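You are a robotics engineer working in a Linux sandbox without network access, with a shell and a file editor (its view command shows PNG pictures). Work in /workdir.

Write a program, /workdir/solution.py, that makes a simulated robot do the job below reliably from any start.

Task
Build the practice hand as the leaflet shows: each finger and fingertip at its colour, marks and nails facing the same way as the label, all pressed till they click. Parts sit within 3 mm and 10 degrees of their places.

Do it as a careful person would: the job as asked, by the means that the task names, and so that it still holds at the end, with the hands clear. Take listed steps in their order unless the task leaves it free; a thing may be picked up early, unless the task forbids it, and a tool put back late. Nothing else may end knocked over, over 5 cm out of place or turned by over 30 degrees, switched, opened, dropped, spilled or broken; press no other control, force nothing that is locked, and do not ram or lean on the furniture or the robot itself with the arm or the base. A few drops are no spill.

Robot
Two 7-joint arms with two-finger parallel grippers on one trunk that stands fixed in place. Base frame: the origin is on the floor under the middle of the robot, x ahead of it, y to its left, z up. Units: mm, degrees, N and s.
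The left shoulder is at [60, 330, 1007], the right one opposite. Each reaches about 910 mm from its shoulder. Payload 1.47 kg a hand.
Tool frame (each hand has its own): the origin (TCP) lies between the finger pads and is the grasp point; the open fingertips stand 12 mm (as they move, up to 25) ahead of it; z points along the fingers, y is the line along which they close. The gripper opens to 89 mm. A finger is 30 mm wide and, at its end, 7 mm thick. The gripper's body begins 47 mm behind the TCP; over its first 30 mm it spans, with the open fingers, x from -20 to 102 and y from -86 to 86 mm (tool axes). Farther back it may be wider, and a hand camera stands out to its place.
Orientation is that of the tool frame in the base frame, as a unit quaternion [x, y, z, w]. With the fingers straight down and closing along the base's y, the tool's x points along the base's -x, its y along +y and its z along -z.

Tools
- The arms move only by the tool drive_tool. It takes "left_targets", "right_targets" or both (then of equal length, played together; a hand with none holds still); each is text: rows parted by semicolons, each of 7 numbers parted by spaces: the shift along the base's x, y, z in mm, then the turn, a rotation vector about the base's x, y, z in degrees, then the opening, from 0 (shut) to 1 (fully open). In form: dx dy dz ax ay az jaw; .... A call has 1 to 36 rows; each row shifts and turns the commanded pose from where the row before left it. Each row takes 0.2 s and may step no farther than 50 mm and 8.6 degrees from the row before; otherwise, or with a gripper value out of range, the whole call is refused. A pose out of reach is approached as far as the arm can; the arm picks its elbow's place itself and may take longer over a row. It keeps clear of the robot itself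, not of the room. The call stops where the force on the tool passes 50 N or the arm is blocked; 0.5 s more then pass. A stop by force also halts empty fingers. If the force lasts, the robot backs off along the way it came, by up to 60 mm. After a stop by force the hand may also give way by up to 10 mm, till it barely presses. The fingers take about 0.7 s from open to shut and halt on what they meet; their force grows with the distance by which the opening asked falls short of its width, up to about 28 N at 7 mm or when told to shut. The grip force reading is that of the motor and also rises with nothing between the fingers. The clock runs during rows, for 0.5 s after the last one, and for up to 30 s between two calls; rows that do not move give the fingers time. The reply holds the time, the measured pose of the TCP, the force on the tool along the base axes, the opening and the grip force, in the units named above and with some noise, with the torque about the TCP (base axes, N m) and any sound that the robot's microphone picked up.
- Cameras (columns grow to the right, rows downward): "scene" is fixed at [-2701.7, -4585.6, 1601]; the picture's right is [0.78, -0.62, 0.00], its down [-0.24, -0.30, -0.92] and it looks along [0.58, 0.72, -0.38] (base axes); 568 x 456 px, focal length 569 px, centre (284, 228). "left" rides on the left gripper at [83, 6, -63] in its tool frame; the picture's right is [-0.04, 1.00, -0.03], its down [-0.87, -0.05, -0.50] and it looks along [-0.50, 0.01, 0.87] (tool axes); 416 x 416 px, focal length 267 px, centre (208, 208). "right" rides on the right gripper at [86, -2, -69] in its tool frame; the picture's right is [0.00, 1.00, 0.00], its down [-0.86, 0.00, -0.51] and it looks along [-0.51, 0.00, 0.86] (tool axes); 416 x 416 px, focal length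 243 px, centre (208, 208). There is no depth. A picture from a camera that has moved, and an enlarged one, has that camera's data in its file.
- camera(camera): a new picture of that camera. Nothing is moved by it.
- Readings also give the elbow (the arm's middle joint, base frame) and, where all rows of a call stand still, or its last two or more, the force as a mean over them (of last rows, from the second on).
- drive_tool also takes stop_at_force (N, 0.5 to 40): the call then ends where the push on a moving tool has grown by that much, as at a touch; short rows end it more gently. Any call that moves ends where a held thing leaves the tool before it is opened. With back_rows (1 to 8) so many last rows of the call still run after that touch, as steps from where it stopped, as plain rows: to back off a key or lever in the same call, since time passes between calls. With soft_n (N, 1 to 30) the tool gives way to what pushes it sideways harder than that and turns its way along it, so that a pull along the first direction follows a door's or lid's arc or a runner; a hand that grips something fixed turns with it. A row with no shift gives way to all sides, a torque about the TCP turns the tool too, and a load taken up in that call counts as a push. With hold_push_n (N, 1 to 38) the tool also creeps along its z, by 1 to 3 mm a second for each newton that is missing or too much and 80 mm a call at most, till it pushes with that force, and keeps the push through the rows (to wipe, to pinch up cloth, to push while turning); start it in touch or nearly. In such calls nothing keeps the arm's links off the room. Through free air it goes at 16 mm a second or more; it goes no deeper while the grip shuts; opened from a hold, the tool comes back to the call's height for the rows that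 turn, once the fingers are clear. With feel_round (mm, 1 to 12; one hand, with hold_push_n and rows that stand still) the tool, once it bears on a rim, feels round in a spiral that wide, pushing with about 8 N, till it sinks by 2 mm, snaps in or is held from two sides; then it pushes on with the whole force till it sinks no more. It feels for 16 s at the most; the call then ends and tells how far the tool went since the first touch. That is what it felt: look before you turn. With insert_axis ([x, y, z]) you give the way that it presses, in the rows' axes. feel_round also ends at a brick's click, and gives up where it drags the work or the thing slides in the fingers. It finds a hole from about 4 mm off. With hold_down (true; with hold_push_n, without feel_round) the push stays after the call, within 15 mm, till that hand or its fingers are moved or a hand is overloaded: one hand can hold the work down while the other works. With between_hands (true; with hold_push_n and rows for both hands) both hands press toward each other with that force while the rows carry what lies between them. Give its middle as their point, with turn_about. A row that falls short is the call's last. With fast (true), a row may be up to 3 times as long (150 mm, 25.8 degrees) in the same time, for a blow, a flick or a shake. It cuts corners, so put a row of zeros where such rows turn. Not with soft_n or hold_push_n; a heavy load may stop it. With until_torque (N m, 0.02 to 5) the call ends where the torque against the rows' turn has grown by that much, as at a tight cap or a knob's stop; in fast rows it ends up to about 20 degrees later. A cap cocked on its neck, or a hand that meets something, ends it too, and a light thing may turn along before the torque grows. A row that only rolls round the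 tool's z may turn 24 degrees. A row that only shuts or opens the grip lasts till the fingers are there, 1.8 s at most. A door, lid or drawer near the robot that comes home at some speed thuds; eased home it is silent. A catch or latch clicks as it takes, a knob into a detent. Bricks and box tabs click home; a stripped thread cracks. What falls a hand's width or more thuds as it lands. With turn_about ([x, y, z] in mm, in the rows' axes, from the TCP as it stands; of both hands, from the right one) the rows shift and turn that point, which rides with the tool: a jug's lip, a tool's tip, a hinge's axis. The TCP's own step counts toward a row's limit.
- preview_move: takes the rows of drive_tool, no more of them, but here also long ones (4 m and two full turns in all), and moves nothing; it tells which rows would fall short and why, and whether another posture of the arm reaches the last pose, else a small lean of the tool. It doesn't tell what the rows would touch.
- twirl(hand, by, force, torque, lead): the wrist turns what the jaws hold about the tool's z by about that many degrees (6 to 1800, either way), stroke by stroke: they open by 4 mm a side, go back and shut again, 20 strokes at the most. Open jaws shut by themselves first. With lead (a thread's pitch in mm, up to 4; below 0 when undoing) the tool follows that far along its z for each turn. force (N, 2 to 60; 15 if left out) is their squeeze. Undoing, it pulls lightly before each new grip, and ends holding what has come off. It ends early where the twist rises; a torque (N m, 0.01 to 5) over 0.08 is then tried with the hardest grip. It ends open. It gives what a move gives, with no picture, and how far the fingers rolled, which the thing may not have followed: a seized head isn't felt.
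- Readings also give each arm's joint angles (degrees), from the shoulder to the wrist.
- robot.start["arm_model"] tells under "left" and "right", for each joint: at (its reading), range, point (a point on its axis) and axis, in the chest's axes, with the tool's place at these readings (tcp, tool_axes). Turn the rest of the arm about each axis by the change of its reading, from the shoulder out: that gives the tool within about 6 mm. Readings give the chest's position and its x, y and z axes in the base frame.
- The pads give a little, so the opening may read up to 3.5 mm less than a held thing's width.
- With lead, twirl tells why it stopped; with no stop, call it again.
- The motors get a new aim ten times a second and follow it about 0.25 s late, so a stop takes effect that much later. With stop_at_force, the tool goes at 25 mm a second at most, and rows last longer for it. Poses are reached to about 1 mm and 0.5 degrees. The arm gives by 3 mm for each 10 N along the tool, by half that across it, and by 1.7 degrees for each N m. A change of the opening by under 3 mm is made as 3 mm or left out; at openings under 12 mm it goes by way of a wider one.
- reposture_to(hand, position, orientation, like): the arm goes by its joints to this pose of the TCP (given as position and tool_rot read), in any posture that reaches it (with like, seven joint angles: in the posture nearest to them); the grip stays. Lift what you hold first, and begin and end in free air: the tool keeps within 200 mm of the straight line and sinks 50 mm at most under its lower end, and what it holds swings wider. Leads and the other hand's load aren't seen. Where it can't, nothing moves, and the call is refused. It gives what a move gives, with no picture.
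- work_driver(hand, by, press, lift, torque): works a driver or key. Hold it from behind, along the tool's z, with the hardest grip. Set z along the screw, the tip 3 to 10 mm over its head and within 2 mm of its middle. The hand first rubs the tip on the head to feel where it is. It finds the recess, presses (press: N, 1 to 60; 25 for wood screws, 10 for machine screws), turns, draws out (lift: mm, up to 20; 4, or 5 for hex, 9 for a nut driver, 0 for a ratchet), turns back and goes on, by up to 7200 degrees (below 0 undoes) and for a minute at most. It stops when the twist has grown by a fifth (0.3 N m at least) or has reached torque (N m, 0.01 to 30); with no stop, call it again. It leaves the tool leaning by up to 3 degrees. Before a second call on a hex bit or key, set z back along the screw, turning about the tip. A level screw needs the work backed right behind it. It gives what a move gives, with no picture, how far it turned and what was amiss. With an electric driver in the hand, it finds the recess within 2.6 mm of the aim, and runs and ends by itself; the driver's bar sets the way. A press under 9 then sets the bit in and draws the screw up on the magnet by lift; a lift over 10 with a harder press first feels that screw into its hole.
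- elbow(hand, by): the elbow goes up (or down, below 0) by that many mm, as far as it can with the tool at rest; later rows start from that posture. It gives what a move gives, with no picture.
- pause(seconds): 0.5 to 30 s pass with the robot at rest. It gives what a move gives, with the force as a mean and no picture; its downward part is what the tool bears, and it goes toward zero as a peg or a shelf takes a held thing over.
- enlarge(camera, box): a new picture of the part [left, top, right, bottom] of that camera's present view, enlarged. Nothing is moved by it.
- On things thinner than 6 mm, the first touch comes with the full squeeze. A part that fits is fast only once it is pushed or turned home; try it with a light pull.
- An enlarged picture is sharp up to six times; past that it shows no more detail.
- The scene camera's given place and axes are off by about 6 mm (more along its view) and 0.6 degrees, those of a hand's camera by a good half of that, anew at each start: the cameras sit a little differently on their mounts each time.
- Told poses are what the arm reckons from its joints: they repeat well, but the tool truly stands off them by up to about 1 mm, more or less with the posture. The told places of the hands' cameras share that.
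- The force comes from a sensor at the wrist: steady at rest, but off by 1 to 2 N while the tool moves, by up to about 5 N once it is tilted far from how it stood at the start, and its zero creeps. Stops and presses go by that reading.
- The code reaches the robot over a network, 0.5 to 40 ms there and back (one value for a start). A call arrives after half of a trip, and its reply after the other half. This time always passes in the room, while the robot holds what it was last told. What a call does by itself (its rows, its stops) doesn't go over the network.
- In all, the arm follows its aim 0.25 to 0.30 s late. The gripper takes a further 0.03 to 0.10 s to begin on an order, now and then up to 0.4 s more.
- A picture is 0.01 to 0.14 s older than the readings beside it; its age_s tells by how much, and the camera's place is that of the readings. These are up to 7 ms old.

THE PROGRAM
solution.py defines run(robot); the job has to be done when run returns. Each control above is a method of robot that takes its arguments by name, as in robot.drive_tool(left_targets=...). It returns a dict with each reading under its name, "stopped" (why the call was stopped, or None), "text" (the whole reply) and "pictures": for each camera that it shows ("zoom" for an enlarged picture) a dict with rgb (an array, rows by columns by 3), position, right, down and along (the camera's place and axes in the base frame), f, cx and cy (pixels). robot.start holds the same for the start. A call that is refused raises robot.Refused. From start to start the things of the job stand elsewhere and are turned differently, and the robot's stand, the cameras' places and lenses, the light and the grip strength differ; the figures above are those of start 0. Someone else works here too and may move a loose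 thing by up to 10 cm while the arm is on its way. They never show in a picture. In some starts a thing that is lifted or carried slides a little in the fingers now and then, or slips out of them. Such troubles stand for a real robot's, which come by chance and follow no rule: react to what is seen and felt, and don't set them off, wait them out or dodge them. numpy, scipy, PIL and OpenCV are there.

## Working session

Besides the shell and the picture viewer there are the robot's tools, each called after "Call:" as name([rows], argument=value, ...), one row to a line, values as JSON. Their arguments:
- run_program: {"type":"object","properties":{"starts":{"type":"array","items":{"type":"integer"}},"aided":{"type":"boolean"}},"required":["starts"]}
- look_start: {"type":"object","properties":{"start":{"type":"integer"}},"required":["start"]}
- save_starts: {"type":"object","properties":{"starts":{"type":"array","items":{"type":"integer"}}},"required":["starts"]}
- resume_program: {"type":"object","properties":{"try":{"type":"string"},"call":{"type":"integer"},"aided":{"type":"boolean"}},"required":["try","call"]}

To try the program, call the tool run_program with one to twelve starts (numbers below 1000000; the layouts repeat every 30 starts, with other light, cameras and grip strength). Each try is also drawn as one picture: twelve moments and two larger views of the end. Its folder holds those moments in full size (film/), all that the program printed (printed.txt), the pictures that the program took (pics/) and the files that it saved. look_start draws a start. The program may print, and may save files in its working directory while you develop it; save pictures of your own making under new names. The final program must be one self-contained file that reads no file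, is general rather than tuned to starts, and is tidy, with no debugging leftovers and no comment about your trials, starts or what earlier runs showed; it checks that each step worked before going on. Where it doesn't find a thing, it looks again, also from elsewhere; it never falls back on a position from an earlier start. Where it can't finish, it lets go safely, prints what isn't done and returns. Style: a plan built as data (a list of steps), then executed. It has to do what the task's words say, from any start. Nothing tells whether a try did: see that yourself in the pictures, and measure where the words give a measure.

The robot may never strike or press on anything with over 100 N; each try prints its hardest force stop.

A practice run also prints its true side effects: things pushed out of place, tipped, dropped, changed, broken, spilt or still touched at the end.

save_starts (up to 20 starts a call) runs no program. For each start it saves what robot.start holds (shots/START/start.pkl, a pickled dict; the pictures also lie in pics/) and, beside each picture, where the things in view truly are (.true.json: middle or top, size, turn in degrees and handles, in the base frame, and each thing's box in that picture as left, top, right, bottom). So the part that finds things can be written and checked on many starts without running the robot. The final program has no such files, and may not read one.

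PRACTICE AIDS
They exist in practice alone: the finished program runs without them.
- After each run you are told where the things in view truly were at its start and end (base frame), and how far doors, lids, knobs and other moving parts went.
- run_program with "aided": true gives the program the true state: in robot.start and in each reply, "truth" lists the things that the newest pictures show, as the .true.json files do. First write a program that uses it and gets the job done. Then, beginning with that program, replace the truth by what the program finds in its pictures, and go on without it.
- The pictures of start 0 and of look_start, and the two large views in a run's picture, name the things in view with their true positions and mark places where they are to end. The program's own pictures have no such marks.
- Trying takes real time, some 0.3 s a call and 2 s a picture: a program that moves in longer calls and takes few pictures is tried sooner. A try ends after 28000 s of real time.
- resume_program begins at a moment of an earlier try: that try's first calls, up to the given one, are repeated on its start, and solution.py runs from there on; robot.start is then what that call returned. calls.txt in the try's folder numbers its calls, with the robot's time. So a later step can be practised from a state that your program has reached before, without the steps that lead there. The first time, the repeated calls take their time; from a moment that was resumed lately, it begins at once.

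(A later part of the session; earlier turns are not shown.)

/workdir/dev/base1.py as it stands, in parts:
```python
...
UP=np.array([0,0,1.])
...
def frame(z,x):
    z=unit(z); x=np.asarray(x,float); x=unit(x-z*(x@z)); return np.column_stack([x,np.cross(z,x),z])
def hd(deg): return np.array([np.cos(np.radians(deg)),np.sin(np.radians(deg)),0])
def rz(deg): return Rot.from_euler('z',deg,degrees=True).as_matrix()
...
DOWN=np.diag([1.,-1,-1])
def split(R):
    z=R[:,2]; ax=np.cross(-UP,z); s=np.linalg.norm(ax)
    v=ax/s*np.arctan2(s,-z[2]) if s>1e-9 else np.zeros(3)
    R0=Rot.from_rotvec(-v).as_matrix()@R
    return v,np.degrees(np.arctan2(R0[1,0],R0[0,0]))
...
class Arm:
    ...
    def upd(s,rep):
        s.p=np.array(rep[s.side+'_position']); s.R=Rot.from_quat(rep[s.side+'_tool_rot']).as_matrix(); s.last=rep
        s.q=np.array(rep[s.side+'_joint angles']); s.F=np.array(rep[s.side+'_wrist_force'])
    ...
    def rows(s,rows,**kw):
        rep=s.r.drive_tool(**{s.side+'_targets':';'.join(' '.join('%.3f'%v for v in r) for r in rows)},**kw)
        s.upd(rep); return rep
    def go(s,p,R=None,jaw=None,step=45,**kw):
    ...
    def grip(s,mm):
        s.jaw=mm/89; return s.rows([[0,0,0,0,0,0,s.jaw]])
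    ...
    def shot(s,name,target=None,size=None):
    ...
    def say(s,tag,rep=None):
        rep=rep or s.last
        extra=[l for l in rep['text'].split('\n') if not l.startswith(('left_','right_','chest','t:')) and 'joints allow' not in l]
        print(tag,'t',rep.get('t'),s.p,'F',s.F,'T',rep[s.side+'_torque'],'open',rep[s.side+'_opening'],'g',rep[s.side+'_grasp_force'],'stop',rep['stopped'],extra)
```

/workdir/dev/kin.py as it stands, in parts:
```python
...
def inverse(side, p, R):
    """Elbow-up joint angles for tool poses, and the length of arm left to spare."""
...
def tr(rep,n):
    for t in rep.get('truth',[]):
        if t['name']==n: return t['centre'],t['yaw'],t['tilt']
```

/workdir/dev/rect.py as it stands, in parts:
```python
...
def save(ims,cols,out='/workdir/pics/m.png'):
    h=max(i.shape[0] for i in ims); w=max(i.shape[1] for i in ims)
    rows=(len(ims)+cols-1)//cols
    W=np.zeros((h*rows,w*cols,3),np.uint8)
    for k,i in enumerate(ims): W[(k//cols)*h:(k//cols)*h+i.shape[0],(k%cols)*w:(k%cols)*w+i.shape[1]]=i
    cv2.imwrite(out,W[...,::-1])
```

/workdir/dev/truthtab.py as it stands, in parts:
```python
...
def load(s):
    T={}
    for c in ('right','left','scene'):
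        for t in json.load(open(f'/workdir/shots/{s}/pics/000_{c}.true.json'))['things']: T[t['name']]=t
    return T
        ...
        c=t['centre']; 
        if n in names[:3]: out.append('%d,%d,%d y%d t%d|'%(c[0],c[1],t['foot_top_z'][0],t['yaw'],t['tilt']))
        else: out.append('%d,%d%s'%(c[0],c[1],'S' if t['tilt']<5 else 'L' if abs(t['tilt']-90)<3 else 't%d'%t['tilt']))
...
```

Call:
resume_program(try="010_start2", call=21, aided=true)

```text
start 2: the program ran to its end; ended at 123 s after 77 calls; force stops 0; side effects: none; picture: runs/011_start2/film.png
truly, at the start (base frame, mm): practice hand stand middle [635.0, 9.0, 792.0], turned -111.0 degrees; plastic palm middle [665.0, 180.0, 831.0], turned 109.0 degrees; plastic index finger middle [687.0, -157.0, 812.0], turned 87.0 degrees; plastic long finger middle [690.0, -107.0, 816.0], turned 87.0 degrees; plastic ring finger middle [678.0, -307.0, 814.0], turned -88.0 degrees; plastic little finger middle [684.0, -207.0, 806.0], turned -93.0 degrees; red fingertip middle [609.0, -170.0, 793.0], turned 93.0 degrees; yellow fingertip middle [662.0, -383.0, 777.0], turned -84.0 degrees; teal fingertip middle [566.0, -182.0, 783.0], turned -65.0 degrees; purple fingertip middle [573.0, -256.0, 783.0], turned -164.0 degrees; pink fingertip middle [575.0, -126.0, 783.0], turned -146.0 degrees; grey parts board middle [691.0, 202.0, 778.0], turned -78.0 degrees; pink parts board middle [644.0, -205.0, 779.0], turned -93.0 degrees
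truly, at the end (base frame, mm): practice hand stand middle [635.0, 9.0, 792.0], turned -112.0 degrees; plastic palm middle [640.0, 24.0, 849.0], turned -112.0 degrees; plastic thumb middle [729.0, -315.0, 782.0], turned 42.0 degrees; plastic index finger middle [687.0, -157.0, 812.0], turned 87.0 degrees; plastic long finger middle [639.0, 20.0, 933.0], turned -112.0 degrees; red fingertip middle [609.0, -170.0, 793.0], turned 93.0 degrees; teal fingertip middle [566.0, -182.0, 783.0], turned -65.0 degrees; purple fingertip middle [573.0, -256.0, 783.0], turned -164.0 degrees; grey parts board middle [691.0, 202.0, 778.0], turned -78.0 degrees; gel brush middle [788.0, -116.0, 774.0], turned -106.0 degrees; gel brush middle [837.0, -90.0, 774.0], turned -96.0 degrees; practice nail middle [841.0, 116.0, 780.0], turned -54.0 degrees; pink parts board middle [644.0, -205.0, 779.0], turned -93.0 degrees; gel brush middle [881.0, -97.0, 774.0], turned -92.0 degrees; pink gel pot middle [939.0, 31.0, 778.0], turned -68.0 degrees; practice hand leaflet middle [689.0, 573.0, 902.0], turned -90.0 degrees
t_joint angles: [4.3, -7.4, -0.4, 111.3, -0.1, 76.2, 4.0]
left_elbow: [73.9, 328.8, 1304.1]
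right_position: [690.1, -107.0, 915.9]
right_tool_rot: [0.725, 0.688, 0.001, -0.002]
right_wrist_force: [0.1, 0.2, -0.1]
right_torque: [-0.03, -0.01, 0.01]
right_opening: 88.8
right_grasp_force: 0.1
right_joint angles: [18.9, 44.2, 1.0, 61.5, -0.5, 74.4, -67.3]
right_elbow: [289.1, -251.0, 1180.0]
chest position: [-0.1, -0.1, 1006.9]
chest axes: [[1.0, 0.0, 0.0], [0.0, 1.0, 0.0], [0.0, 0.0, 1.0]]
down t 37.9 [ 689.7 -106.6  851.8] F [-0.3 -0.3  0.7] T [0.04, -0.05, -0.01] open 32.0 g 0.2 stop None []
grip t 39.1 [ 689.7 -106.9  850.9] F [-0.3  0.1  0.3] T [-0.02, -0.04, 0.01] open 17.2 g 28.3 stop None []
post [ 31.  50.   0.  40.   0.  90. 142.] [7.] -> [ 32.   49.7  -2.1  40.2   1.5  89.9 141.8] err [ 0.2  0.2 -0.3] real 6.3 41.8 46.7
0 0 0 err [0.5 0.1 0.8] depth 1.3 1.8 off [0.3 0.2] [-1.  -1.5  5.7] [0.06, 0.04, 0.01] False
1 0 0 err [-0.1  0.1  0.9] depth 10.9 11.0 off [0.3 0.4] [-0.8 -1.3  4.7] [0.01, 0.03, 0.0] False
-1 0 0 err [ 0.5  0.5 -0.1] depth 0.7 1.6 off [-1.1  0.1] [-1.  -0.9  5.1] [0.0, 0.05, 0.01] False
2 0 0 err [-0.3  0.1  0.2] depth 0.4 0.4 off [ 2.  -0.4] [-0.7 -0.7  4.7] [0.04, -0.01, 0.01] False
-2 0 0 err [ 1.1  0.4 -0.5] depth 0.8 1.6 off [-2.3 -0.4] [-0.9 -1.   4.8] [0.03, 0.03, 0.01] False
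0 1 0 err [0.  0.2 0. ] depth 10.7 10.9 off [-0.4  0.7] [-0.7 -0.8  4.1] [0.06, -0.01, 0.0] False
0 -1 0 err [ 0.2 -0.1  0. ] depth 1.6 7.5 off [-0.1 -0.8] [ 1.8 -1.4  0.4] [-0.05, -0.12, 0.0] False
0 2 0 err [ 0.2  0.8 -0.1] depth 0.0 1.1 off [-0.9  0.9] [-2.  -0.2  4.9] [0.07, 0.1, 0.01] False
0 -2 0 err [-0.2  0.3  1.6] depth 1.5 1.6 off [-0.3 -1.6] [ 1.  -1.7  4.9] [-0.04, -0.02, 0.0] False
0 0 6 err [-0.5  0.4  0.2] depth 2.0 2.0 off [ 0. -0.] [-0.4 -0.9  4.9] [0.02, 0.06, -0.02] False
0 0 12 err [-0.1  0.1  0.7] depth 1.5 1.3 off [ 0.3 -0.7] [-1.  -0.8  5.4] [-0.03, 0.07, -0.02] False
push 8 t 114.1 [638.8  19.7 968.9] F [-1.4 -1.4  7.5] T [0.01, 0.13, 0.01] open 17.2 g 28.2 stop None []
push 12 t 115.7 [638.9  19.9 968.8] F [-2.4 -2.2 12.3] T [0.0, 0.19, 0.01] open 17.2 g 28.0 stop None []
push 16 t 117.2 [638.9  20.  968.7] F [-2.  -1.7 15.7] T [0.02, 0.16, 0.0] open 17.2 g 28.4 stop None []
push 20 t 118.8 [639.4  20.7 968.3] F [-2.3 -1.9 19.8] T [0.02, 0.17, 0.0] open 17.2 g 27.7 stop None []
push 25 t 120.4 [639.1  19.4 967.3] F [-7.7 -5.6 24.4] T [0.0, 0.25, 0.01] open 17.2 g 28.0 stop None ['heard: snap']
([639.0, 20.0, 933.0], -112.0, 0)
```

```bash
cd /workdir; sed -n 26,33p runs/011_start2/calls.txt; cat dev/base1.py dev/kin.py > solution.py; cat >> solution.py <<'EOF'
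def run(robot):
    L=Arm(robot,'left'); R=Arm(robot,'right'); R.jaw=0
    S=np.array([634.7,9,769.]); top=S+UP*(24+112)
    g=850.9-776
    X=hd(-111);Y=hd(-21)
    sock=top-11.5*X+0.3*X+0.4*Y
    for mode,dx,dy,yaw in (('soft',-1.3,0,0),('soft',0,-1.5,0),('soft',1.2,1.2,0),('soft',0,0,6),('feel',-1.3,0,0),('feel',0,-2,0),('feel',2.5,1.5,0),('feel',-3,0,0),('feel',1,1,5),('feel',-1,1,9)):
        p=sock+UP*(g+4)+dx*X+dy*Y
        R.go(p,frame(-UP,hd(-111+yaw))); R.go(p); e=R.p-p
        R.go(p-20*UP,step=2,stop_at_force=3); 
        d1=top[2]+g-R.p[2]; t=R.last['t']; t0=time.time()
        if mode=='soft': rep=R.rows([[0]*7]*15,hold_push_n=8,soft_n=1)
        else: rep=R.rows([[0]*7]*2,hold_push_n=10,feel_round=4)
        print(mode,dx,dy,yaw,'depth %.1f %.1f'%(d1,top[2]+g-R.p[2]),'off',np.round([(R.p-sock)@X,(R.p-sock)@Y],1),'yaw %.1f'%split(R.R)[1],R.F,'dt %.1f real %.1f'%(rep['t']-t,time.time()-t0),[l for l in rep['text'].split('\n') if not l.startswith(('left_','right_','chest','t:')) and 'joints allow' not in l])
        R.go(R.p+UP*(p[2]-R.p[2]))
    print(tr(robot.camera(camera='right'),'practice hand stand'))
EOF
```

```text
26 37.9 s drive_tool
27 39.1 s drive_tool
28 40.4 s drive_tool
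29 40.5 s enlarge
30 41.8 s drive_tool
31 46.7 s reposture_to
32 46.7 s enlarge
33 47.5 s drive_tool
```

Call:
resume_program(try="011_start2", call=32, aided=true)

```text
start 2: the program ran to its end; ended at 178 s after 53 calls; force stops 0; side effects: ph long is still touched; picture: runs/012_start2/film.png
truly, at the start (base frame, mm): practice hand stand middle [635.0, 9.0, 792.0], turned -111.0 degrees; plastic palm middle [665.0, 180.0, 831.0], turned 109.0 degrees; plastic index finger middle [687.0, -157.0, 812.0], turned 87.0 degrees; plastic long finger middle [690.0, -107.0, 816.0], turned 87.0 degrees; plastic ring finger middle [678.0, -307.0, 814.0], turned -88.0 degrees; plastic little finger middle [684.0, -207.0, 806.0], turned -93.0 degrees; red fingertip middle [609.0, -170.0, 793.0], turned 93.0 degrees; yellow fingertip middle [662.0, -383.0, 777.0], turned -84.0 degrees; teal fingertip middle [566.0, -182.0, 783.0], turned -65.0 degrees; purple fingertip middle [573.0, -256.0, 783.0], turned -164.0 degrees; pink fingertip middle [575.0, -126.0, 783.0], turned -146.0 degrees; grey parts board middle [691.0, 202.0, 778.0], turned -78.0 degrees; pink parts board middle [644.0, -205.0, 779.0], turned -93.0 degrees
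truly, at the end (base frame, mm): practice hand stand middle [635.0, 9.0, 792.0], turned -111.0 degrees; plastic palm middle [641.0, 24.0, 849.0], turned -111.0 degrees; plastic long finger middle [642.0, 24.0, 960.0], turned -54.0 degrees; grey parts board middle [691.0, 202.0, 778.0], turned -78.0 degrees; gel brush middle [788.0, -116.0, 774.0], turned -106.0 degrees; practice nail middle [841.0, 116.0, 780.0], turned -54.0 degrees; gel brush middle [837.0, -90.0, 774.0], turned -96.0 degrees; pink parts board middle [644.0, -205.0, 779.0], turned -93.0 degrees; practice nail middle [816.0, 214.0, 780.0], turned -94.0 degrees; pink gel pot middle [939.0, 31.0, 778.0], turned -68.0 degrees; practice hand leaflet middle [689.0, 573.0, 902.0], turned -90.0 degrees; practice nail middle [880.0, 318.0, 780.0], turned -89.0 degrees
soft -1.3 0 0 depth 0.4 11.0 off [-0.5  0.5] yaw -111.1 [-0.6 -0.6  7.8] dt 3.5 real 5.2 []
soft 0 -1.5 0 depth 1.8 11.0 off [ 0.6 -0.9] yaw -110.6 [ 0.4 -1.2  8. ] dt 3.6 real 5.7 []
soft 1.2 1.2 0 depth 1.2 11.2 off [1.1 0.3] yaw -111.1 [-0.2  0.2  7.4] dt 3.6 real 5.8 []
soft 0 0 6 depth 1.7 2.4 off [0.4 0.1] yaw -105.0 [-0.3 -0.5  8. ] dt 3.5 real 5.8 []
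feel -1.3 0 0 depth 1.7 11.2 off [-0.7 -0.3] yaw -111.0 [-0.3 -0.7  0.9] dt 3.2 real 5.3 ['the right tool went since the first touch: [0.0, -1.0, -9.8]', 'stopped in row 2 (right hand): it sank and bears again, or is held from two sides; the commanded pose is now the measured one']
feel 0 -2 0 depth 2.5 12.6 off [-0.2 -1. ] yaw -110.0 [-1.5  0.5  7.3] dt 17.9 real 30.2 ['the right tool went since the first touch: [0.1, 0.1, -1.0]']
feel 2.5 1.5 0 depth 1.5 4.3 off [-1.   1.6] yaw -111.4 [-0.9  2.2  7.2] dt 17.2 real 27.6 ['the right tool went since the first touch: [1.7, 3.6, -2.6]']
feel -3 0 0 depth 4.6 7.2 off [-7.6 -2.3] yaw -109.4 [-0.6 -0.2  6.8] dt 17.2 real 25.1 ['the right tool went since the first touch: [0.0, 5.7, -2.7]']
feel 1 1 5 depth 7.0 18.5 off [-3.  -5.1] yaw -103.6 [0.8 0.1 0.2] dt 13.2 real 25.8 ['the right tool went since the first touch: [-4.2, 5.5, -11.4]', 'stopped in row 2 (right hand): it sank and bears again, or is held from two sides; the commanded pose is now the measured one']
feel -1 1 9 depth 15.5 36.1 off [-10.1   0.5] yaw -101.9 [-0.2 -0.1  0.8] dt 5.5 real 8.4 ['the right tool went since the first touch: [2.1, 8.0, -19.7]', 'stopped in row 2 (right hand): it sank and bears again, or is held from two sides; the commanded pose is now the measured one']
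([635.0, 9.0, 792.0], -111.0, 0)
```

```bash
cd /workdir; cat runs/012_start2/printed.txt | head -5 | cut -c1-500
```

```text
soft -1.3 0 0 depth 0.4 11.0 off [-0.5  0.5] yaw -111.1 [-0.6 -0.6  7.8] dt 3.5 real 5.2 []
soft 0 -1.5 0 depth 1.8 11.0 off [ 0.6 -0.9] yaw -110.6 [ 0.4 -1.2  8. ] dt 3.6 real 5.7 []
soft 1.2 1.2 0 depth 1.2 11.2 off [1.1 0.3] yaw -111.1 [-0.2  0.2  7.4] dt 3.6 real 5.8 []
soft 0 0 6 depth 1.7 2.4 off [0.4 0.1] yaw -105.0 [-0.3 -0.5  8. ] dt 3.5 real 5.8 []
feel -1.3 0 0 depth 1.7 11.2 off [-0.7 -0.3] yaw -111.0 [-0.3 -0.7  0.9] dt 3.2 real 5.3 ['the right tool went since the first touch: [0.0, -1.0, -9.8]', 'stopped in row 2 (right hand): it sank and bears again, or is held from two sides; the commanded pose is now the measured one']
```

```bash
cd /workdir; cat dev/base1.py dev/kin.py > solution.py; cat >> solution.py <<'EOF'
def run(robot):
    T={t['name']:t for t in robot.start['truth']}
    L=Arm(robot,'left'); R=Arm(robot,'right')
    def post(p,Rm):
        q,sp=inverse('right',p,Rm)
        R.upd(robot.reposture_to(hand='right',position=[float(v) for v in p],orientation=[float(v) for v in Rot.from_matrix(Rm).as_quat()],like=[float(v) for v in q[0]]))
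    z0=T['pink parts board']['foot_top_z'][0]
    if abs(T['pink parts board']['centre'][0]-636)<2:
        # start 0: tips
        for name,ax,al,u0 in (('teal fingertip',-105,45,26.5),('yellow fingertip',-72,35,25)):
            c=np.array(T[name]['centre']); a=hd(ax); base=c-17.5*a; base[2]=z0+6+8
            s,co=np.sin(np.radians(al)),np.cos(np.radians(al))
            Rg=frame(-a*s-UP*co,a); p=base+u0*a; p[2]=z0+6+25*co+15*s+1.5
            post(p+70*UP,Rg); R.grip(28); R.go(p+10*UP); R.go(p,step=4,stop_at_force=4); R.say('down'); R.grip(0); R.say('grip')
            P=frame(a,UP); rel_R=P.T@R.R; rel_p=P.T@(R.p-base)
            R.go(R.p+80*UP); R.shot('held',R.p+20*R.R[:,2],70)
            spot=np.array([560 if al==45 else 600,-260 if al==45 else -300,z0]); P2=frame(UP,hd(190))
            post(spot+P2@rel_p+70*UP,P2@rel_R); R.go(spot+P2@rel_p+8*UP); R.go(R.p-16*UP,step=2,stop_at_force=2.5); R.say('touch'); print('base height',R.p[2]-(P2@rel_p)[2]-z0)
            R.shot('held',R.p+20*R.R[:,2],70)
            R.grip(30); R.go(R.p-40*R.R[:,2]); R.shot('after',spot+15*UP,70); print(tr(robot.camera(camera='right'),name)); R.go(R.p+60*UP)
    else:
        name='plastic long finger'; t=T[name]; c=np.array(t['centre']); 
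        Rg=frame(-UP,hd(t['yaw'] if abs(t['yaw'])<120 else t['yaw']+180))
        post(c+100*UP,Rg); R.grip(30); R.go(c+35*UP); R.grip(0); g=R.p[2]-t['foot_top_z'][0]; R.go(R.p+60*UP)
        spot=np.array([T['pink parts board']['centre'][0]-20,T['pink parts board']['centre'][1]-190,z0])
        for tilt in ([0,0],[1,0],[0,1],[2,0],[0,-2],[0,3],[-3,0],[0,4],[4,0],[0,-5]):
            D=Rot.from_rotvec(Rg@[tilt[0],tilt[1],0],degrees=True).as_matrix()
            p=spot+D@(g*UP)
            R.go([p[0],p[1],R.p[2]],D@Rg); R.go(p+4*UP); R.go(p-4*UP,step=2,stop_at_force=2); F=R.F.copy()
            R.grip(30); R.go(R.p+45*UP); robot.pause(seconds=0.5); res=tr(robot.camera(camera='right'),name); print(tilt,F,res)
            if res is None or res[2]>5: break
            spot[:2]=res[0][:2]
            R.go(spot+(g+45)*UP,Rg); R.go(spot+g*UP); R.go(spot+g*UP); R.grip(0); g=R.p[2]-z0; R.go(R.p+8*UP)
    pickle.dump(L.log+R.log,open('log.pkl','wb'))
EOF
```

```text
(no output)
```

Call:
run_program(starts=[0,8,18], aided=true)

```text
start 0: the program crashed; ended at 30 s after 24 calls; force stops 0; side effects: ph index tip is still touched; picture: runs/013_start0/film.png
truly, at the start (base frame, mm): practice hand stand middle [629.0, 219.0, 780.0], turned 90.0 degrees; plastic palm middle [687.0, 431.0, 779.0], turned -30.0 degrees; plastic thumb middle [564.0, 17.0, 771.0], turned -12.0 degrees; plastic index finger middle [645.0, 23.0, 771.0], turned -11.0 degrees; plastic long finger middle [658.0, -174.0, 803.0], turned -78.0 degrees; plastic ring finger middle [673.0, -19.0, 801.0], turned -80.0 degrees; plastic little finger middle [636.0, -43.0, 771.0], turned 144.0 degrees; red fingertip middle [599.0, -85.0, 780.0], turned 99.0 degrees; yellow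 fingertip middle [607.0, 4.0, 771.0], turned 18.0 degrees; teal fingertip middle [566.0, -137.0, 771.0], turned -15.0 degrees; purple fingertip middle [587.0, -102.0, 771.0], turned 153.0 degrees; pink fingertip middle [576.0, -47.0, 780.0], turned 83.0 degrees; pink parts board middle [636.0, -71.0, 766.0], turned -88.0 degrees; grey parts board middle [625.0, 433.0, 766.0], turned -65.0 degrees; gel brush middle [788.0, 132.0, 761.0], turned -89.0 degrees
truly, at the end (base frame, mm): practice hand stand middle [629.0, 219.0, 780.0], turned 90.0 degrees; plastic palm middle [687.0, 431.0, 779.0], turned -30.0 degrees; plastic thumb middle [564.0, 17.0, 771.0], turned -12.0 degrees; plastic index finger middle [645.0, 24.0, 772.0], turned -10.0 degrees; plastic ring finger middle [673.0, -19.0, 801.0], turned -85.0 degrees; plastic little finger middle [636.0, -43.0, 771.0], turned 144.0 degrees; red fingertip middle [599.0, -85.0, 780.0], turned 99.0 degrees; yellow fingertip middle [608.0, 5.0, 853.0], turned 9.0 degrees; purple fingertip middle [587.0, -102.0, 771.0], turned 153.0 degrees; pink fingertip middle [576.0, -47.0, 780.0], turned 83.0 degrees; pink parts board middle [636.0, -71.0, 766.0], turned -88.0 degrees; gel brush middle [788.0, 132.0, 761.0], turned -89.0 degrees; cotton pad middle [845.0, -78.0, 760.0], its own corners [[813.0, -52.0, 760.0], [817.0, -101.0, 760.0], [878.0, -104.0, 760.0], [873.0, -54.0, 760.0]], 100% lying open; gel brush middle [822.0, 134.0, 761.0], turned -85.0 degrees; gel brush middle [856.0, 136.0, 761.0], turned -86.0 degrees; top coat pot middle [909.0, 41.0, 766.0], turned -66.0 degrees
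down t 8.0 [ 564.1 -146.1  792.9] F [ 0.3 -0.2  0.6] T [-0.06, 0.05, 0.04] open 28.0 g 0.0 stop None []
grip t 9.2 [ 564.  -146.1  792.9] F [ 0.2 -0.1  0.6] T [-0.06, 0.04, 0.03] open 16.1 g 28.2 stop None []
touch t 17.3 [ 538.1 -263.7  786.2] F [-0.1 -0.8  2.3] T [0.04, 0.19, 0.08] open 16.1 g 27.8 stop stopped in row 6 (right hand): the force on the tool changed by as much as was asked; the commanded pose now lies on the row's line, as far along as the tool got ["stopped in row 6 (right hand): the force on the tool changed by as much as was asked; the commanded pose now lies on the row's line, as far along as the tool got"]
base height 2.392436890564454
([559.0, -261.0, 774.0], -171.0, 0)
down t 27.4 [609.7  -2.7 793.8] F [ 0.2  0.7 -0.4] T [-0.06, 0.03, 0.05] open 26.9 g 0.4 stop None []
grip t 28.6 [609.5  -2.8 793.8] F [ 0.1  0.3 -0.3] T [-0.03, 0.03, 0.03] open 16.1 g 27.8 stop None []
Traceback (most recent call last):
  File "solution.py", line 140, in run
    post(spot+P2@rel_p+70*UP,P2@rel_R); R.go(spot+P2@rel_p+8*UP); R.go(R.p-16*UP,step=2,stop_at_force=2.5); R.say('touch'); print('base height',R.p[2]-(P2@rel_p)[2]-z0)
    ~~~~^^^^^^^^^^^^^^^^^^^^^^^^^^^^^^
  File "solution.py", line 128, in post
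    R.upd(robot.reposture_to(hand='right',position=[float(v) for v in p],orientation=[float(v) for v in Rot.from_matrix(Rm).as_quat()],like=[float(v) for v in q[0]]))
          ~~~~~~~~~~~~~~~~~~^^^^^^^^^^^^^^^^^^^^^^^^^^^^^^^^^^^^^^^^^^^^^^^^^^^^^^^^^^^^^^^^^^^^^^^^^^^^^^^^^^^^^^^^^^^^^^^^^^^^^^^^^^^^^^^^^^^^^^^^^^^^^^^^^^^^^^^^^
Refused: it found no way there; nothing moved

start 8: the program ran to its end; ended at 28 s after 24 calls; force stops 0; side effects: none; picture: runs/013_start8/film.png
truly, at the start (base frame, mm): practice hand stand middle [682.0, 114.0, 776.0], turned 84.0 degrees; plastic palm middle [650.0, 353.0, 776.0], turned -20.0 degrees; plastic thumb middle [740.0, -50.0, 762.0], turned -32.0 degrees; plastic index finger middle [748.0, -5.0, 762.0], turned -97.0 degrees; plastic long finger middle [717.0, -240.0, 800.0], turned -75.0 degrees; plastic ring finger middle [679.0, -95.0, 797.0], turned 105.0 degrees; plastic little finger middle [663.0, -167.0, 768.0], turned -167.0 degrees; red fingertip middle [581.0, -101.0, 767.0], turned 63.0 degrees; yellow fingertip middle [546.0, -251.0, 761.0], turned -178.0 degrees; teal fingertip middle [571.0, -75.0, 767.0], turned -103.0 degrees; purple fingertip middle [584.0, -191.0, 767.0], turned 119.0 degrees; pink fingertip middle [609.0, -179.0, 776.0], turned 81.0 degrees; pink parts board middle [653.0, -154.0, 762.0], turned -75.0 degrees; grey parts board middle [662.0, 291.0, 762.0], turned -91.0 degrees
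truly, at the end (base frame, mm): practice hand stand middle [682.0, 114.0, 776.0], turned 84.0 degrees; plastic palm middle [650.0, 353.0, 776.0], turned -20.0 degrees; plastic thumb middle [740.0, -50.0, 762.0], turned -32.0 degrees; plastic index finger middle [748.0, -5.0, 762.0], turned -97.0 degrees; plastic long finger middle [584.0, -358.0, 762.0], turned -76.0 degrees; plastic ring finger middle [679.0, -95.0, 797.0], turned 105.0 degrees; plastic little finger middle [663.0, -167.0, 768.0], turned -167.0 degrees; red fingertip middle [581.0, -100.0, 767.0], turned 63.0 degrees; yellow fingertip middle [546.0, -251.0, 761.0], turned -178.0 degrees; teal fingertip middle [571.0, -75.0, 767.0], turned -103.0 degrees; purple fingertip middle [584.0, -191.0, 767.0], turned 119.0 degrees; pink fingertip middle [609.0, -179.0, 776.0], turned 81.0 degrees; pink parts board middle [653.0, -154.0, 762.0], turned -75.0 degrees; instrument tray middle [836.0, -436.0, 768.0], turned -38.0 degrees; cotton pad middle [855.0, -282.0, 756.0], its own corners [[819.0, -260.0, 756.0], [831.0, -309.0, 756.0], [891.0, -303.0, 756.0], [880.0, -254.0, 756.0]], 100% lying open; cotton pad middle [853.0, -213.0, 757.0], its own corners [[821.0, -185.0, 756.0], [824.0, -235.0, 756.0], [885.0, -240.0, 756.0], [882.0, -190.0, 756.0]], 100% lying open
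[0, 0] [ 0.  -0.3  0.4] ([633.0, -345.0, 793.0], -75.0, 3)
[1, 0] [0.  0.  0.1] ([584.0, -358.0, 762.0], -76.0, 90)

start 18: the program ran to its end; ended at 77 s after 84 calls; force stops 0; side effects: none; picture: runs/013_start18/film.png
truly, at the start (base frame, mm): practice hand stand middle [647.0, 114.0, 792.0], turned -105.0 degrees; plastic palm middle [632.0, 344.0, 791.0], turned 101.0 degrees; plastic thumb middle [551.0, -205.0, 784.0], turned 13.0 degrees; plastic index finger middle [729.0, -47.0, 778.0], turned 141.0 degrees; plastic long finger middle [611.0, -224.0, 816.0], turned -97.0 degrees; plastic ring finger middle [639.0, -76.0, 813.0], turned 79.0 degrees; plastic little finger middle [657.0, -174.0, 783.0], turned 158.0 degrees; red fingertip middle [580.0, -66.0, 783.0], turned 13.0 degrees; yellow fingertip middle [578.0, -200.0, 783.0], turned 69.0 degrees; teal fingertip middle [507.0, -185.0, 783.0], turned 144.0 degrees; purple fingertip middle [544.0, -5.0, 783.0], turned 57.0 degrees; pink fingertip middle [529.0, -73.0, 783.0], turned -88.0 degrees; pink parts board middle [590.0, -118.0, 778.0], turned -101.0 degrees
truly, at the end (base frame, mm): practice hand stand middle [647.0, 114.0, 792.0], turned -105.0 degrees; plastic palm middle [632.0, 344.0, 791.0], turned 101.0 degrees; plastic thumb middle [551.0, -205.0, 784.0], turned 13.0 degrees; plastic index finger middle [729.0, -47.0, 778.0], turned 141.0 degrees; plastic long finger middle [623.0, -311.0, 778.0], turned -97.0 degrees; plastic ring finger middle [639.0, -76.0, 813.0], turned 79.0 degrees; plastic little finger middle [657.0, -174.0, 784.0], turned 158.0 degrees; red fingertip middle [580.0, -66.0, 783.0], turned 12.0 degrees; yellow fingertip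 middle [578.0, -200.0, 783.0], turned 69.0 degrees; teal fingertip middle [507.0, -185.0, 783.0], turned 144.0 degrees; purple fingertip middle [544.0, -5.0, 783.0], turned 57.0 degrees; pink fingertip middle [529.0, -73.0, 783.0], turned -88.0 degrees; pink parts board middle [590.0, -118.0, 778.0], turned -101.0 degrees; cotton pad middle [774.0, -283.0, 772.0], its own corners [[741.0, -256.0, 772.0], [745.0, -306.0, 772.0], [805.0, -310.0, 772.0], [802.0, -260.0, 772.0]], 100% lying open; instrument tray middle [747.0, -446.0, 784.0], turned -99.0 degrees; cotton pad middle [783.0, -215.0, 773.0], its own corners [[756.0, -182.0, 772.0], [751.0, -232.0, 772.0], [810.0, -247.0, 772.0], [815.0, -197.0, 772.0]], 100% lying open
[0, 0] [0.  0.  0.4] ([571.0, -307.0, 809.0], -97.0, 1)
[1, 0] [ 0.2 -0.3  0.3] ([572.0, -307.0, 809.0], -98.0, 0)
[0, 1] [ 0.1 -0.1  0.2] ([573.0, -306.0, 809.0], -97.0, 1)
[2, 0] [0.1 0.2 0.6] ([572.0, -306.0, 809.0], -97.0, 0)
[0, -2] [0.3 0.  0.5] ([572.0, -307.0, 809.0], -97.0, 1)
[0, 3] [ 0.1 -0.2  0.2] ([573.0, -304.0, 809.0], -97.0, 3)
[-3, 0] [0.3 0.  0.4] ([623.0, -311.0, 778.0], -97.0, 90)
```

```bash
cd /workdir; for d in runs/01[3-5]*; do stat -c '%n %w %y' $d/solution.py $d/film.png; tail -1 $d/calls.txt; done
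```

```text
runs/013_start0/solution.py 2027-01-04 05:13:03.998933048 +0000 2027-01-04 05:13:04.002044831 +0000
runs/013_start0/film.png 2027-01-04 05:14:03.674935565 +0000 1970-01-01 00:00:00.000000000 +0000
23 29.6 s enlarge
runs/013_start18/solution.py 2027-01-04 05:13:03.402933023 +0000 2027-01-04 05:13:03.407423316 +0000
runs/013_start18/film.png 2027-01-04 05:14:34.330936858 +0000 1970-01-01 00:00:00.000000000 +0000
84 77.2 s camera
runs/013_start8/solution.py 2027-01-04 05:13:03.858933042 +0000 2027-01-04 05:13:03.861157611 +0000
runs/013_start8/film.png 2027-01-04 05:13:42.742934682 +0000 1970-01-01 00:00:00.000000000 +0000
24 27.8 s camera
```

```bash
cd /workdir; cat dev/base1.py dev/kin.py > solution.py; cat >> solution.py <<'EOF'
def run(robot):
    T={t['name']:t for t in robot.start['truth']}
    L=Arm(robot,'left'); R=Arm(robot,'right')
    z0=T['pink parts board']['foot_top_z'][0]
    for A in (L,R): A.post(A.sh+[500,-100*np.sign(A.sh[1]),0],frame(-UP,hd(0)))
    for name,ax,Ln,uA,uB,rad in (('teal fingertip',-105,35,-6.5,35.5,8),('plastic little finger',54,60,12,55,9)):
        c=np.array(T[name]['centre']); a=hd(ax); base=c-Ln/2*a; base[2]=z0+6+rad
        Rg=frame(-UP,-a); p=base+uA*a; p[2]=z0+6+25+1.5
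        R.go(p+100*UP,Rg,28/89); R.go(p+10*UP); R.go(p,step=4,stop_at_force=4); R.say('down'); R.grip(0); R.say('grip')
        P=frame(a,UP); rel_R=P.T@R.R; rel_p=P.T@(R.p-base)
        R.go(R.p+100*UP); R.shot('held',R.p+20*R.R[:,2],70)
        H=np.array([560,-60,900.]); P2=frame([-0.15,0.68,0.7],[-0.15,-0.7,0.65])
        R.go(H+P2@rel_p,P2@rel_R); R.go(H+P2@rel_p,P2@rel_R); print(R.q)
        for roll in (0,):
            RB=P2@rz(roll+180*0)@DOWN; pB=H+uB*P2[:,2]
            L.go(pB+60*P2[:,2],RB,34/89); print(L.q); L.shot('pre',H+Ln/2*P2[:,2],90)
            L.go(pB,step=10,stop_at_force=4); L.say('in'); L.go(pB); print('err',L.p-pB); L.shot('in',H+Ln/2*P2[:,2],70); R.shot('in',H+Ln/2*P2[:,2],70)
            L.grip(0); L.say('grip'); R.upd(L.last); R.say('other')
            R.grip(30); R.say('rel'); R.go(R.p-50*R.R[:,2]); L.upd(R.last); L.say('alone'); R.shot('after',H+Ln/2*P2[:,2],90); L.shot('held',H+Ln/2*P2[:,2],70)
        R.go(R.sh+[500,50,0],frame(-UP,hd(0)))
        if Ln==35:
            L.go([540,100,900],frame(-UP,hd(0))); L.go([540,100,z0+uB+5]); L.go(L.p-10*UP,step=2,stop_at_force=2); L.grip(30); L.go([540,200,1000])
    pickle.dump(L.log+R.log,open('log.pkl','wb'))
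EOF
```

```text
(no output)
```

Call:
run_program(starts=[0], aided=true)

```text
start 0: the program ran to its end; ended at 73 s after 47 calls; force stops 0; side effects: ph little is still touched; picture: runs/014_start0/film.png
truly, at the start (base frame, mm): practice hand stand middle [629.0, 219.0, 780.0], turned 90.0 degrees; plastic palm middle [687.0, 431.0, 779.0], turned -30.0 degrees; plastic thumb middle [564.0, 17.0, 771.0], turned -12.0 degrees; plastic index finger middle [645.0, 23.0, 771.0], turned -11.0 degrees; plastic long finger middle [658.0, -174.0, 803.0], turned -78.0 degrees; plastic ring finger middle [673.0, -19.0, 801.0], turned -80.0 degrees; plastic little finger middle [636.0, -43.0, 771.0], turned 144.0 degrees; red fingertip middle [599.0, -85.0, 780.0], turned 99.0 degrees; yellow fingertip middle [607.0, 4.0, 771.0], turned 18.0 degrees; teal fingertip middle [566.0, -137.0, 771.0], turned -15.0 degrees; purple fingertip middle [587.0, -102.0, 771.0], turned 153.0 degrees; pink fingertip middle [576.0, -47.0, 780.0], turned 83.0 degrees; pink parts board middle [636.0, -71.0, 766.0], turned -88.0 degrees; grey parts board middle [625.0, 433.0, 766.0], turned -65.0 degrees; gel brush middle [788.0, 132.0, 761.0], turned -89.0 degrees
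truly, at the end (base frame, mm): practice hand stand middle [629.0, 219.0, 780.0], turned 90.0 degrees; plastic palm middle [687.0, 431.0, 779.0], turned -30.0 degrees; plastic thumb middle [563.0, 17.0, 772.0], turned -12.0 degrees; plastic index finger middle [645.0, 23.0, 771.0], turned -11.0 degrees; plastic long finger middle [658.0, -174.0, 803.0], turned -78.0 degrees; plastic ring finger middle [673.0, -19.0, 801.0], turned -80.0 degrees; plastic little finger middle [556.0, -40.0, 921.0], turned -147.0 degrees; red fingertip middle [600.0, -85.0, 780.0], turned 100.0 degrees; yellow fingertip middle [607.0, 4.0, 771.0], turned 18.0 degrees; teal fingertip middle [577.0, -140.0, 771.0], turned -15.0 degrees; purple fingertip middle [575.0, -98.0, 771.0], turned 163.0 degrees; pink fingertip middle [576.0, -47.0, 780.0], turned 83.0 degrees; pink parts board middle [636.0, -71.0, 766.0], turned -88.0 degrees; gel brush middle [788.0, 132.0, 761.0], turned -89.0 degrees; cotton pad middle [845.0, -78.0, 760.0], its own corners [[813.0, -52.0, 760.0], [817.0, -101.0, 760.0], [878.0, -104.0, 760.0], [873.0, -54.0, 760.0]], 100% lying open; gel brush middle [822.0, 134.0, 761.0], turned -85.0 degrees
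post [ 11.   6.   0. 103.  -0.  71.  11.] [150.] -> [ 13.4   6.4  -2.2 102.6   0.3  71.   11. ] err [-0.1  0.1  0.2] real 3.1 0.0 3.8
post [ 11.   6.   0. 103.   0.  71.  11.] [150.] -> [ 1.300e+01  6.600e+00 -1.800e+00  1.023e+02  1.000e-01  7.120e+01
  1.120e+01] err [0.2 0.2 0. ] real 3.4 0.0 7.6
down t 12.4 [ 575.3 -113.8  800.2] F [0.8 0.  1.3] T [0.0, 0.02, 0.0] open 28.0 g 0.1 stop stopped in row 3 (right hand): the force on the tool changed by as much as was asked; the commanded pose now lies on the row's line, as far along as the tool got ["stopped in row 3 (right hand): the force on the tool changed by as much as was asked; the commanded pose now lies on the row's line, as far along as the tool got"]
grip t 13.6 [ 576.1 -113.4  804. ] F [0.5 0.  5.8] T [-0.09, 0.08, 0.01] open 0.0 g 21.8 stop None []
[  7.9  10.2   6.6 123.5  65.9  44.8  50.2]
[  13.3    8.4   12.6  118.5   58.7   38.5 -113.2]
in t 28.3 [554.1 -35.9 926. ] F [-0.2  0.6  0.6] T [-0.08, -0.08, 0.01] open 33.9 g 0.1 stop None []
err [ 0.49311371  0.75121786 -0.26786396]
grip t 30.2 [555.1 -34.8 924.9] F [-0.3  0.6  0.5] T [-0.09, -0.08, 0.02] open 0.0 g 22.6 stop None []
other t 30.2 [551.7 -89.1 914.8] F [0.5 0.2 0.4] T [-0.07, 0.06, 0.06] open 0.0 g 22.2 stop None []
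rel t 31.4 [551.7 -89.1 914.8] F [0.3 0.  0.5] T [-0.06, 0.04, 0.04] open 30.1 g 0.0 stop None []
alone t 32.3 [555.1 -34.7 925. ] F [-0.2  0.6  0.5] T [-0.08, -0.07, 0.01] open 0.0 g 23.0 stop None []
down t 51.9 [625.4 -58.7 789.3] F [0.2 0.  0.1] T [-0.01, 0.03, 0.0] open 26.9 g 0.0 stop None []
grip t 52.9 [624.2 -58.  789.2] F [ 0.2  0.1 -0.3] T [-0.02, 0.02, 0.0] open 17.1 g 27.9 stop None []
[  1.9  11.4  16.  122.6  67.5  41.6  50. ]
[  28.4    5.7   -5.4  119.    59.4   42.6 -113.7]
in t 65.0 [551.7 -23.6 939. ] F [-0.4  0.4  0.6] T [-0.06, -0.08, 0.04] open 33.9 g 0.1 stop None []
err [0.45552828 1.02160514 0.4075347 ]
grip t 66.8 [551.9 -21.  939.2] F [-1.6  0.5  0.6] T [-0.05, -0.04, 0.02] open 17.1 g 28.3 stop None []
other t 66.8 [554.7 -65.3 918.8] F [1.2 0.2 0.9] T [-0.13, 0.0, -0.05] open 17.1 g 27.8 stop None []
rel t 67.7 [554.7 -65.3 918.8] F [0.  0.3 0.7] T [-0.12, 0.01, 0.0] open 30.1 g 0.0 stop None []
alone t 68.7 [552.2 -20.9 939.2] F [-0.1  0.4  0.6] T [-0.05, -0.06, 0.0] open 17.1 g 27.5 stop None []
```

```bash
cd /workdir; python3 - <<'EOF'
import sys; sys.path.insert(0,'dev')
from rect import *
import pickle
log=pickle.load(open('runs/014_start0/log.pkl','rb'))
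print([(i,l['side'],l['name']) for i,l in enumerate(log)])
l2=pickle.load(open('runs/013_start0/log.pkl','rb')) if 0 else []
import glob
ims=[log[i]['pic']['rgb'] for i in (3,5,10,11)]
ims+=[cv2.imread(f)[...,::-1] for f in sorted(glob.glob('runs/013_start0/pics/*zoom.png'))[:3]]
ims+=[cv2.imread(f)[...,::-1] for f in sorted(glob.glob('runs/011_start2/pics/*zoom.png'))[1:2]]
save(ims,4)
EOF
```

```text
[(0, 'left', 'pre'), (1, 'left', 'in'), (2, 'left', 'held'), (3, 'left', 'pre'), (4, 'left', 'in'), (5, 'left', 'held'), (6, 'right', 'held'), (7, 'right', 'in'), (8, 'right', 'after'), (9, 'right', 'held'), (10, 'right', 'in'), (11, 'right', 'after')]
```

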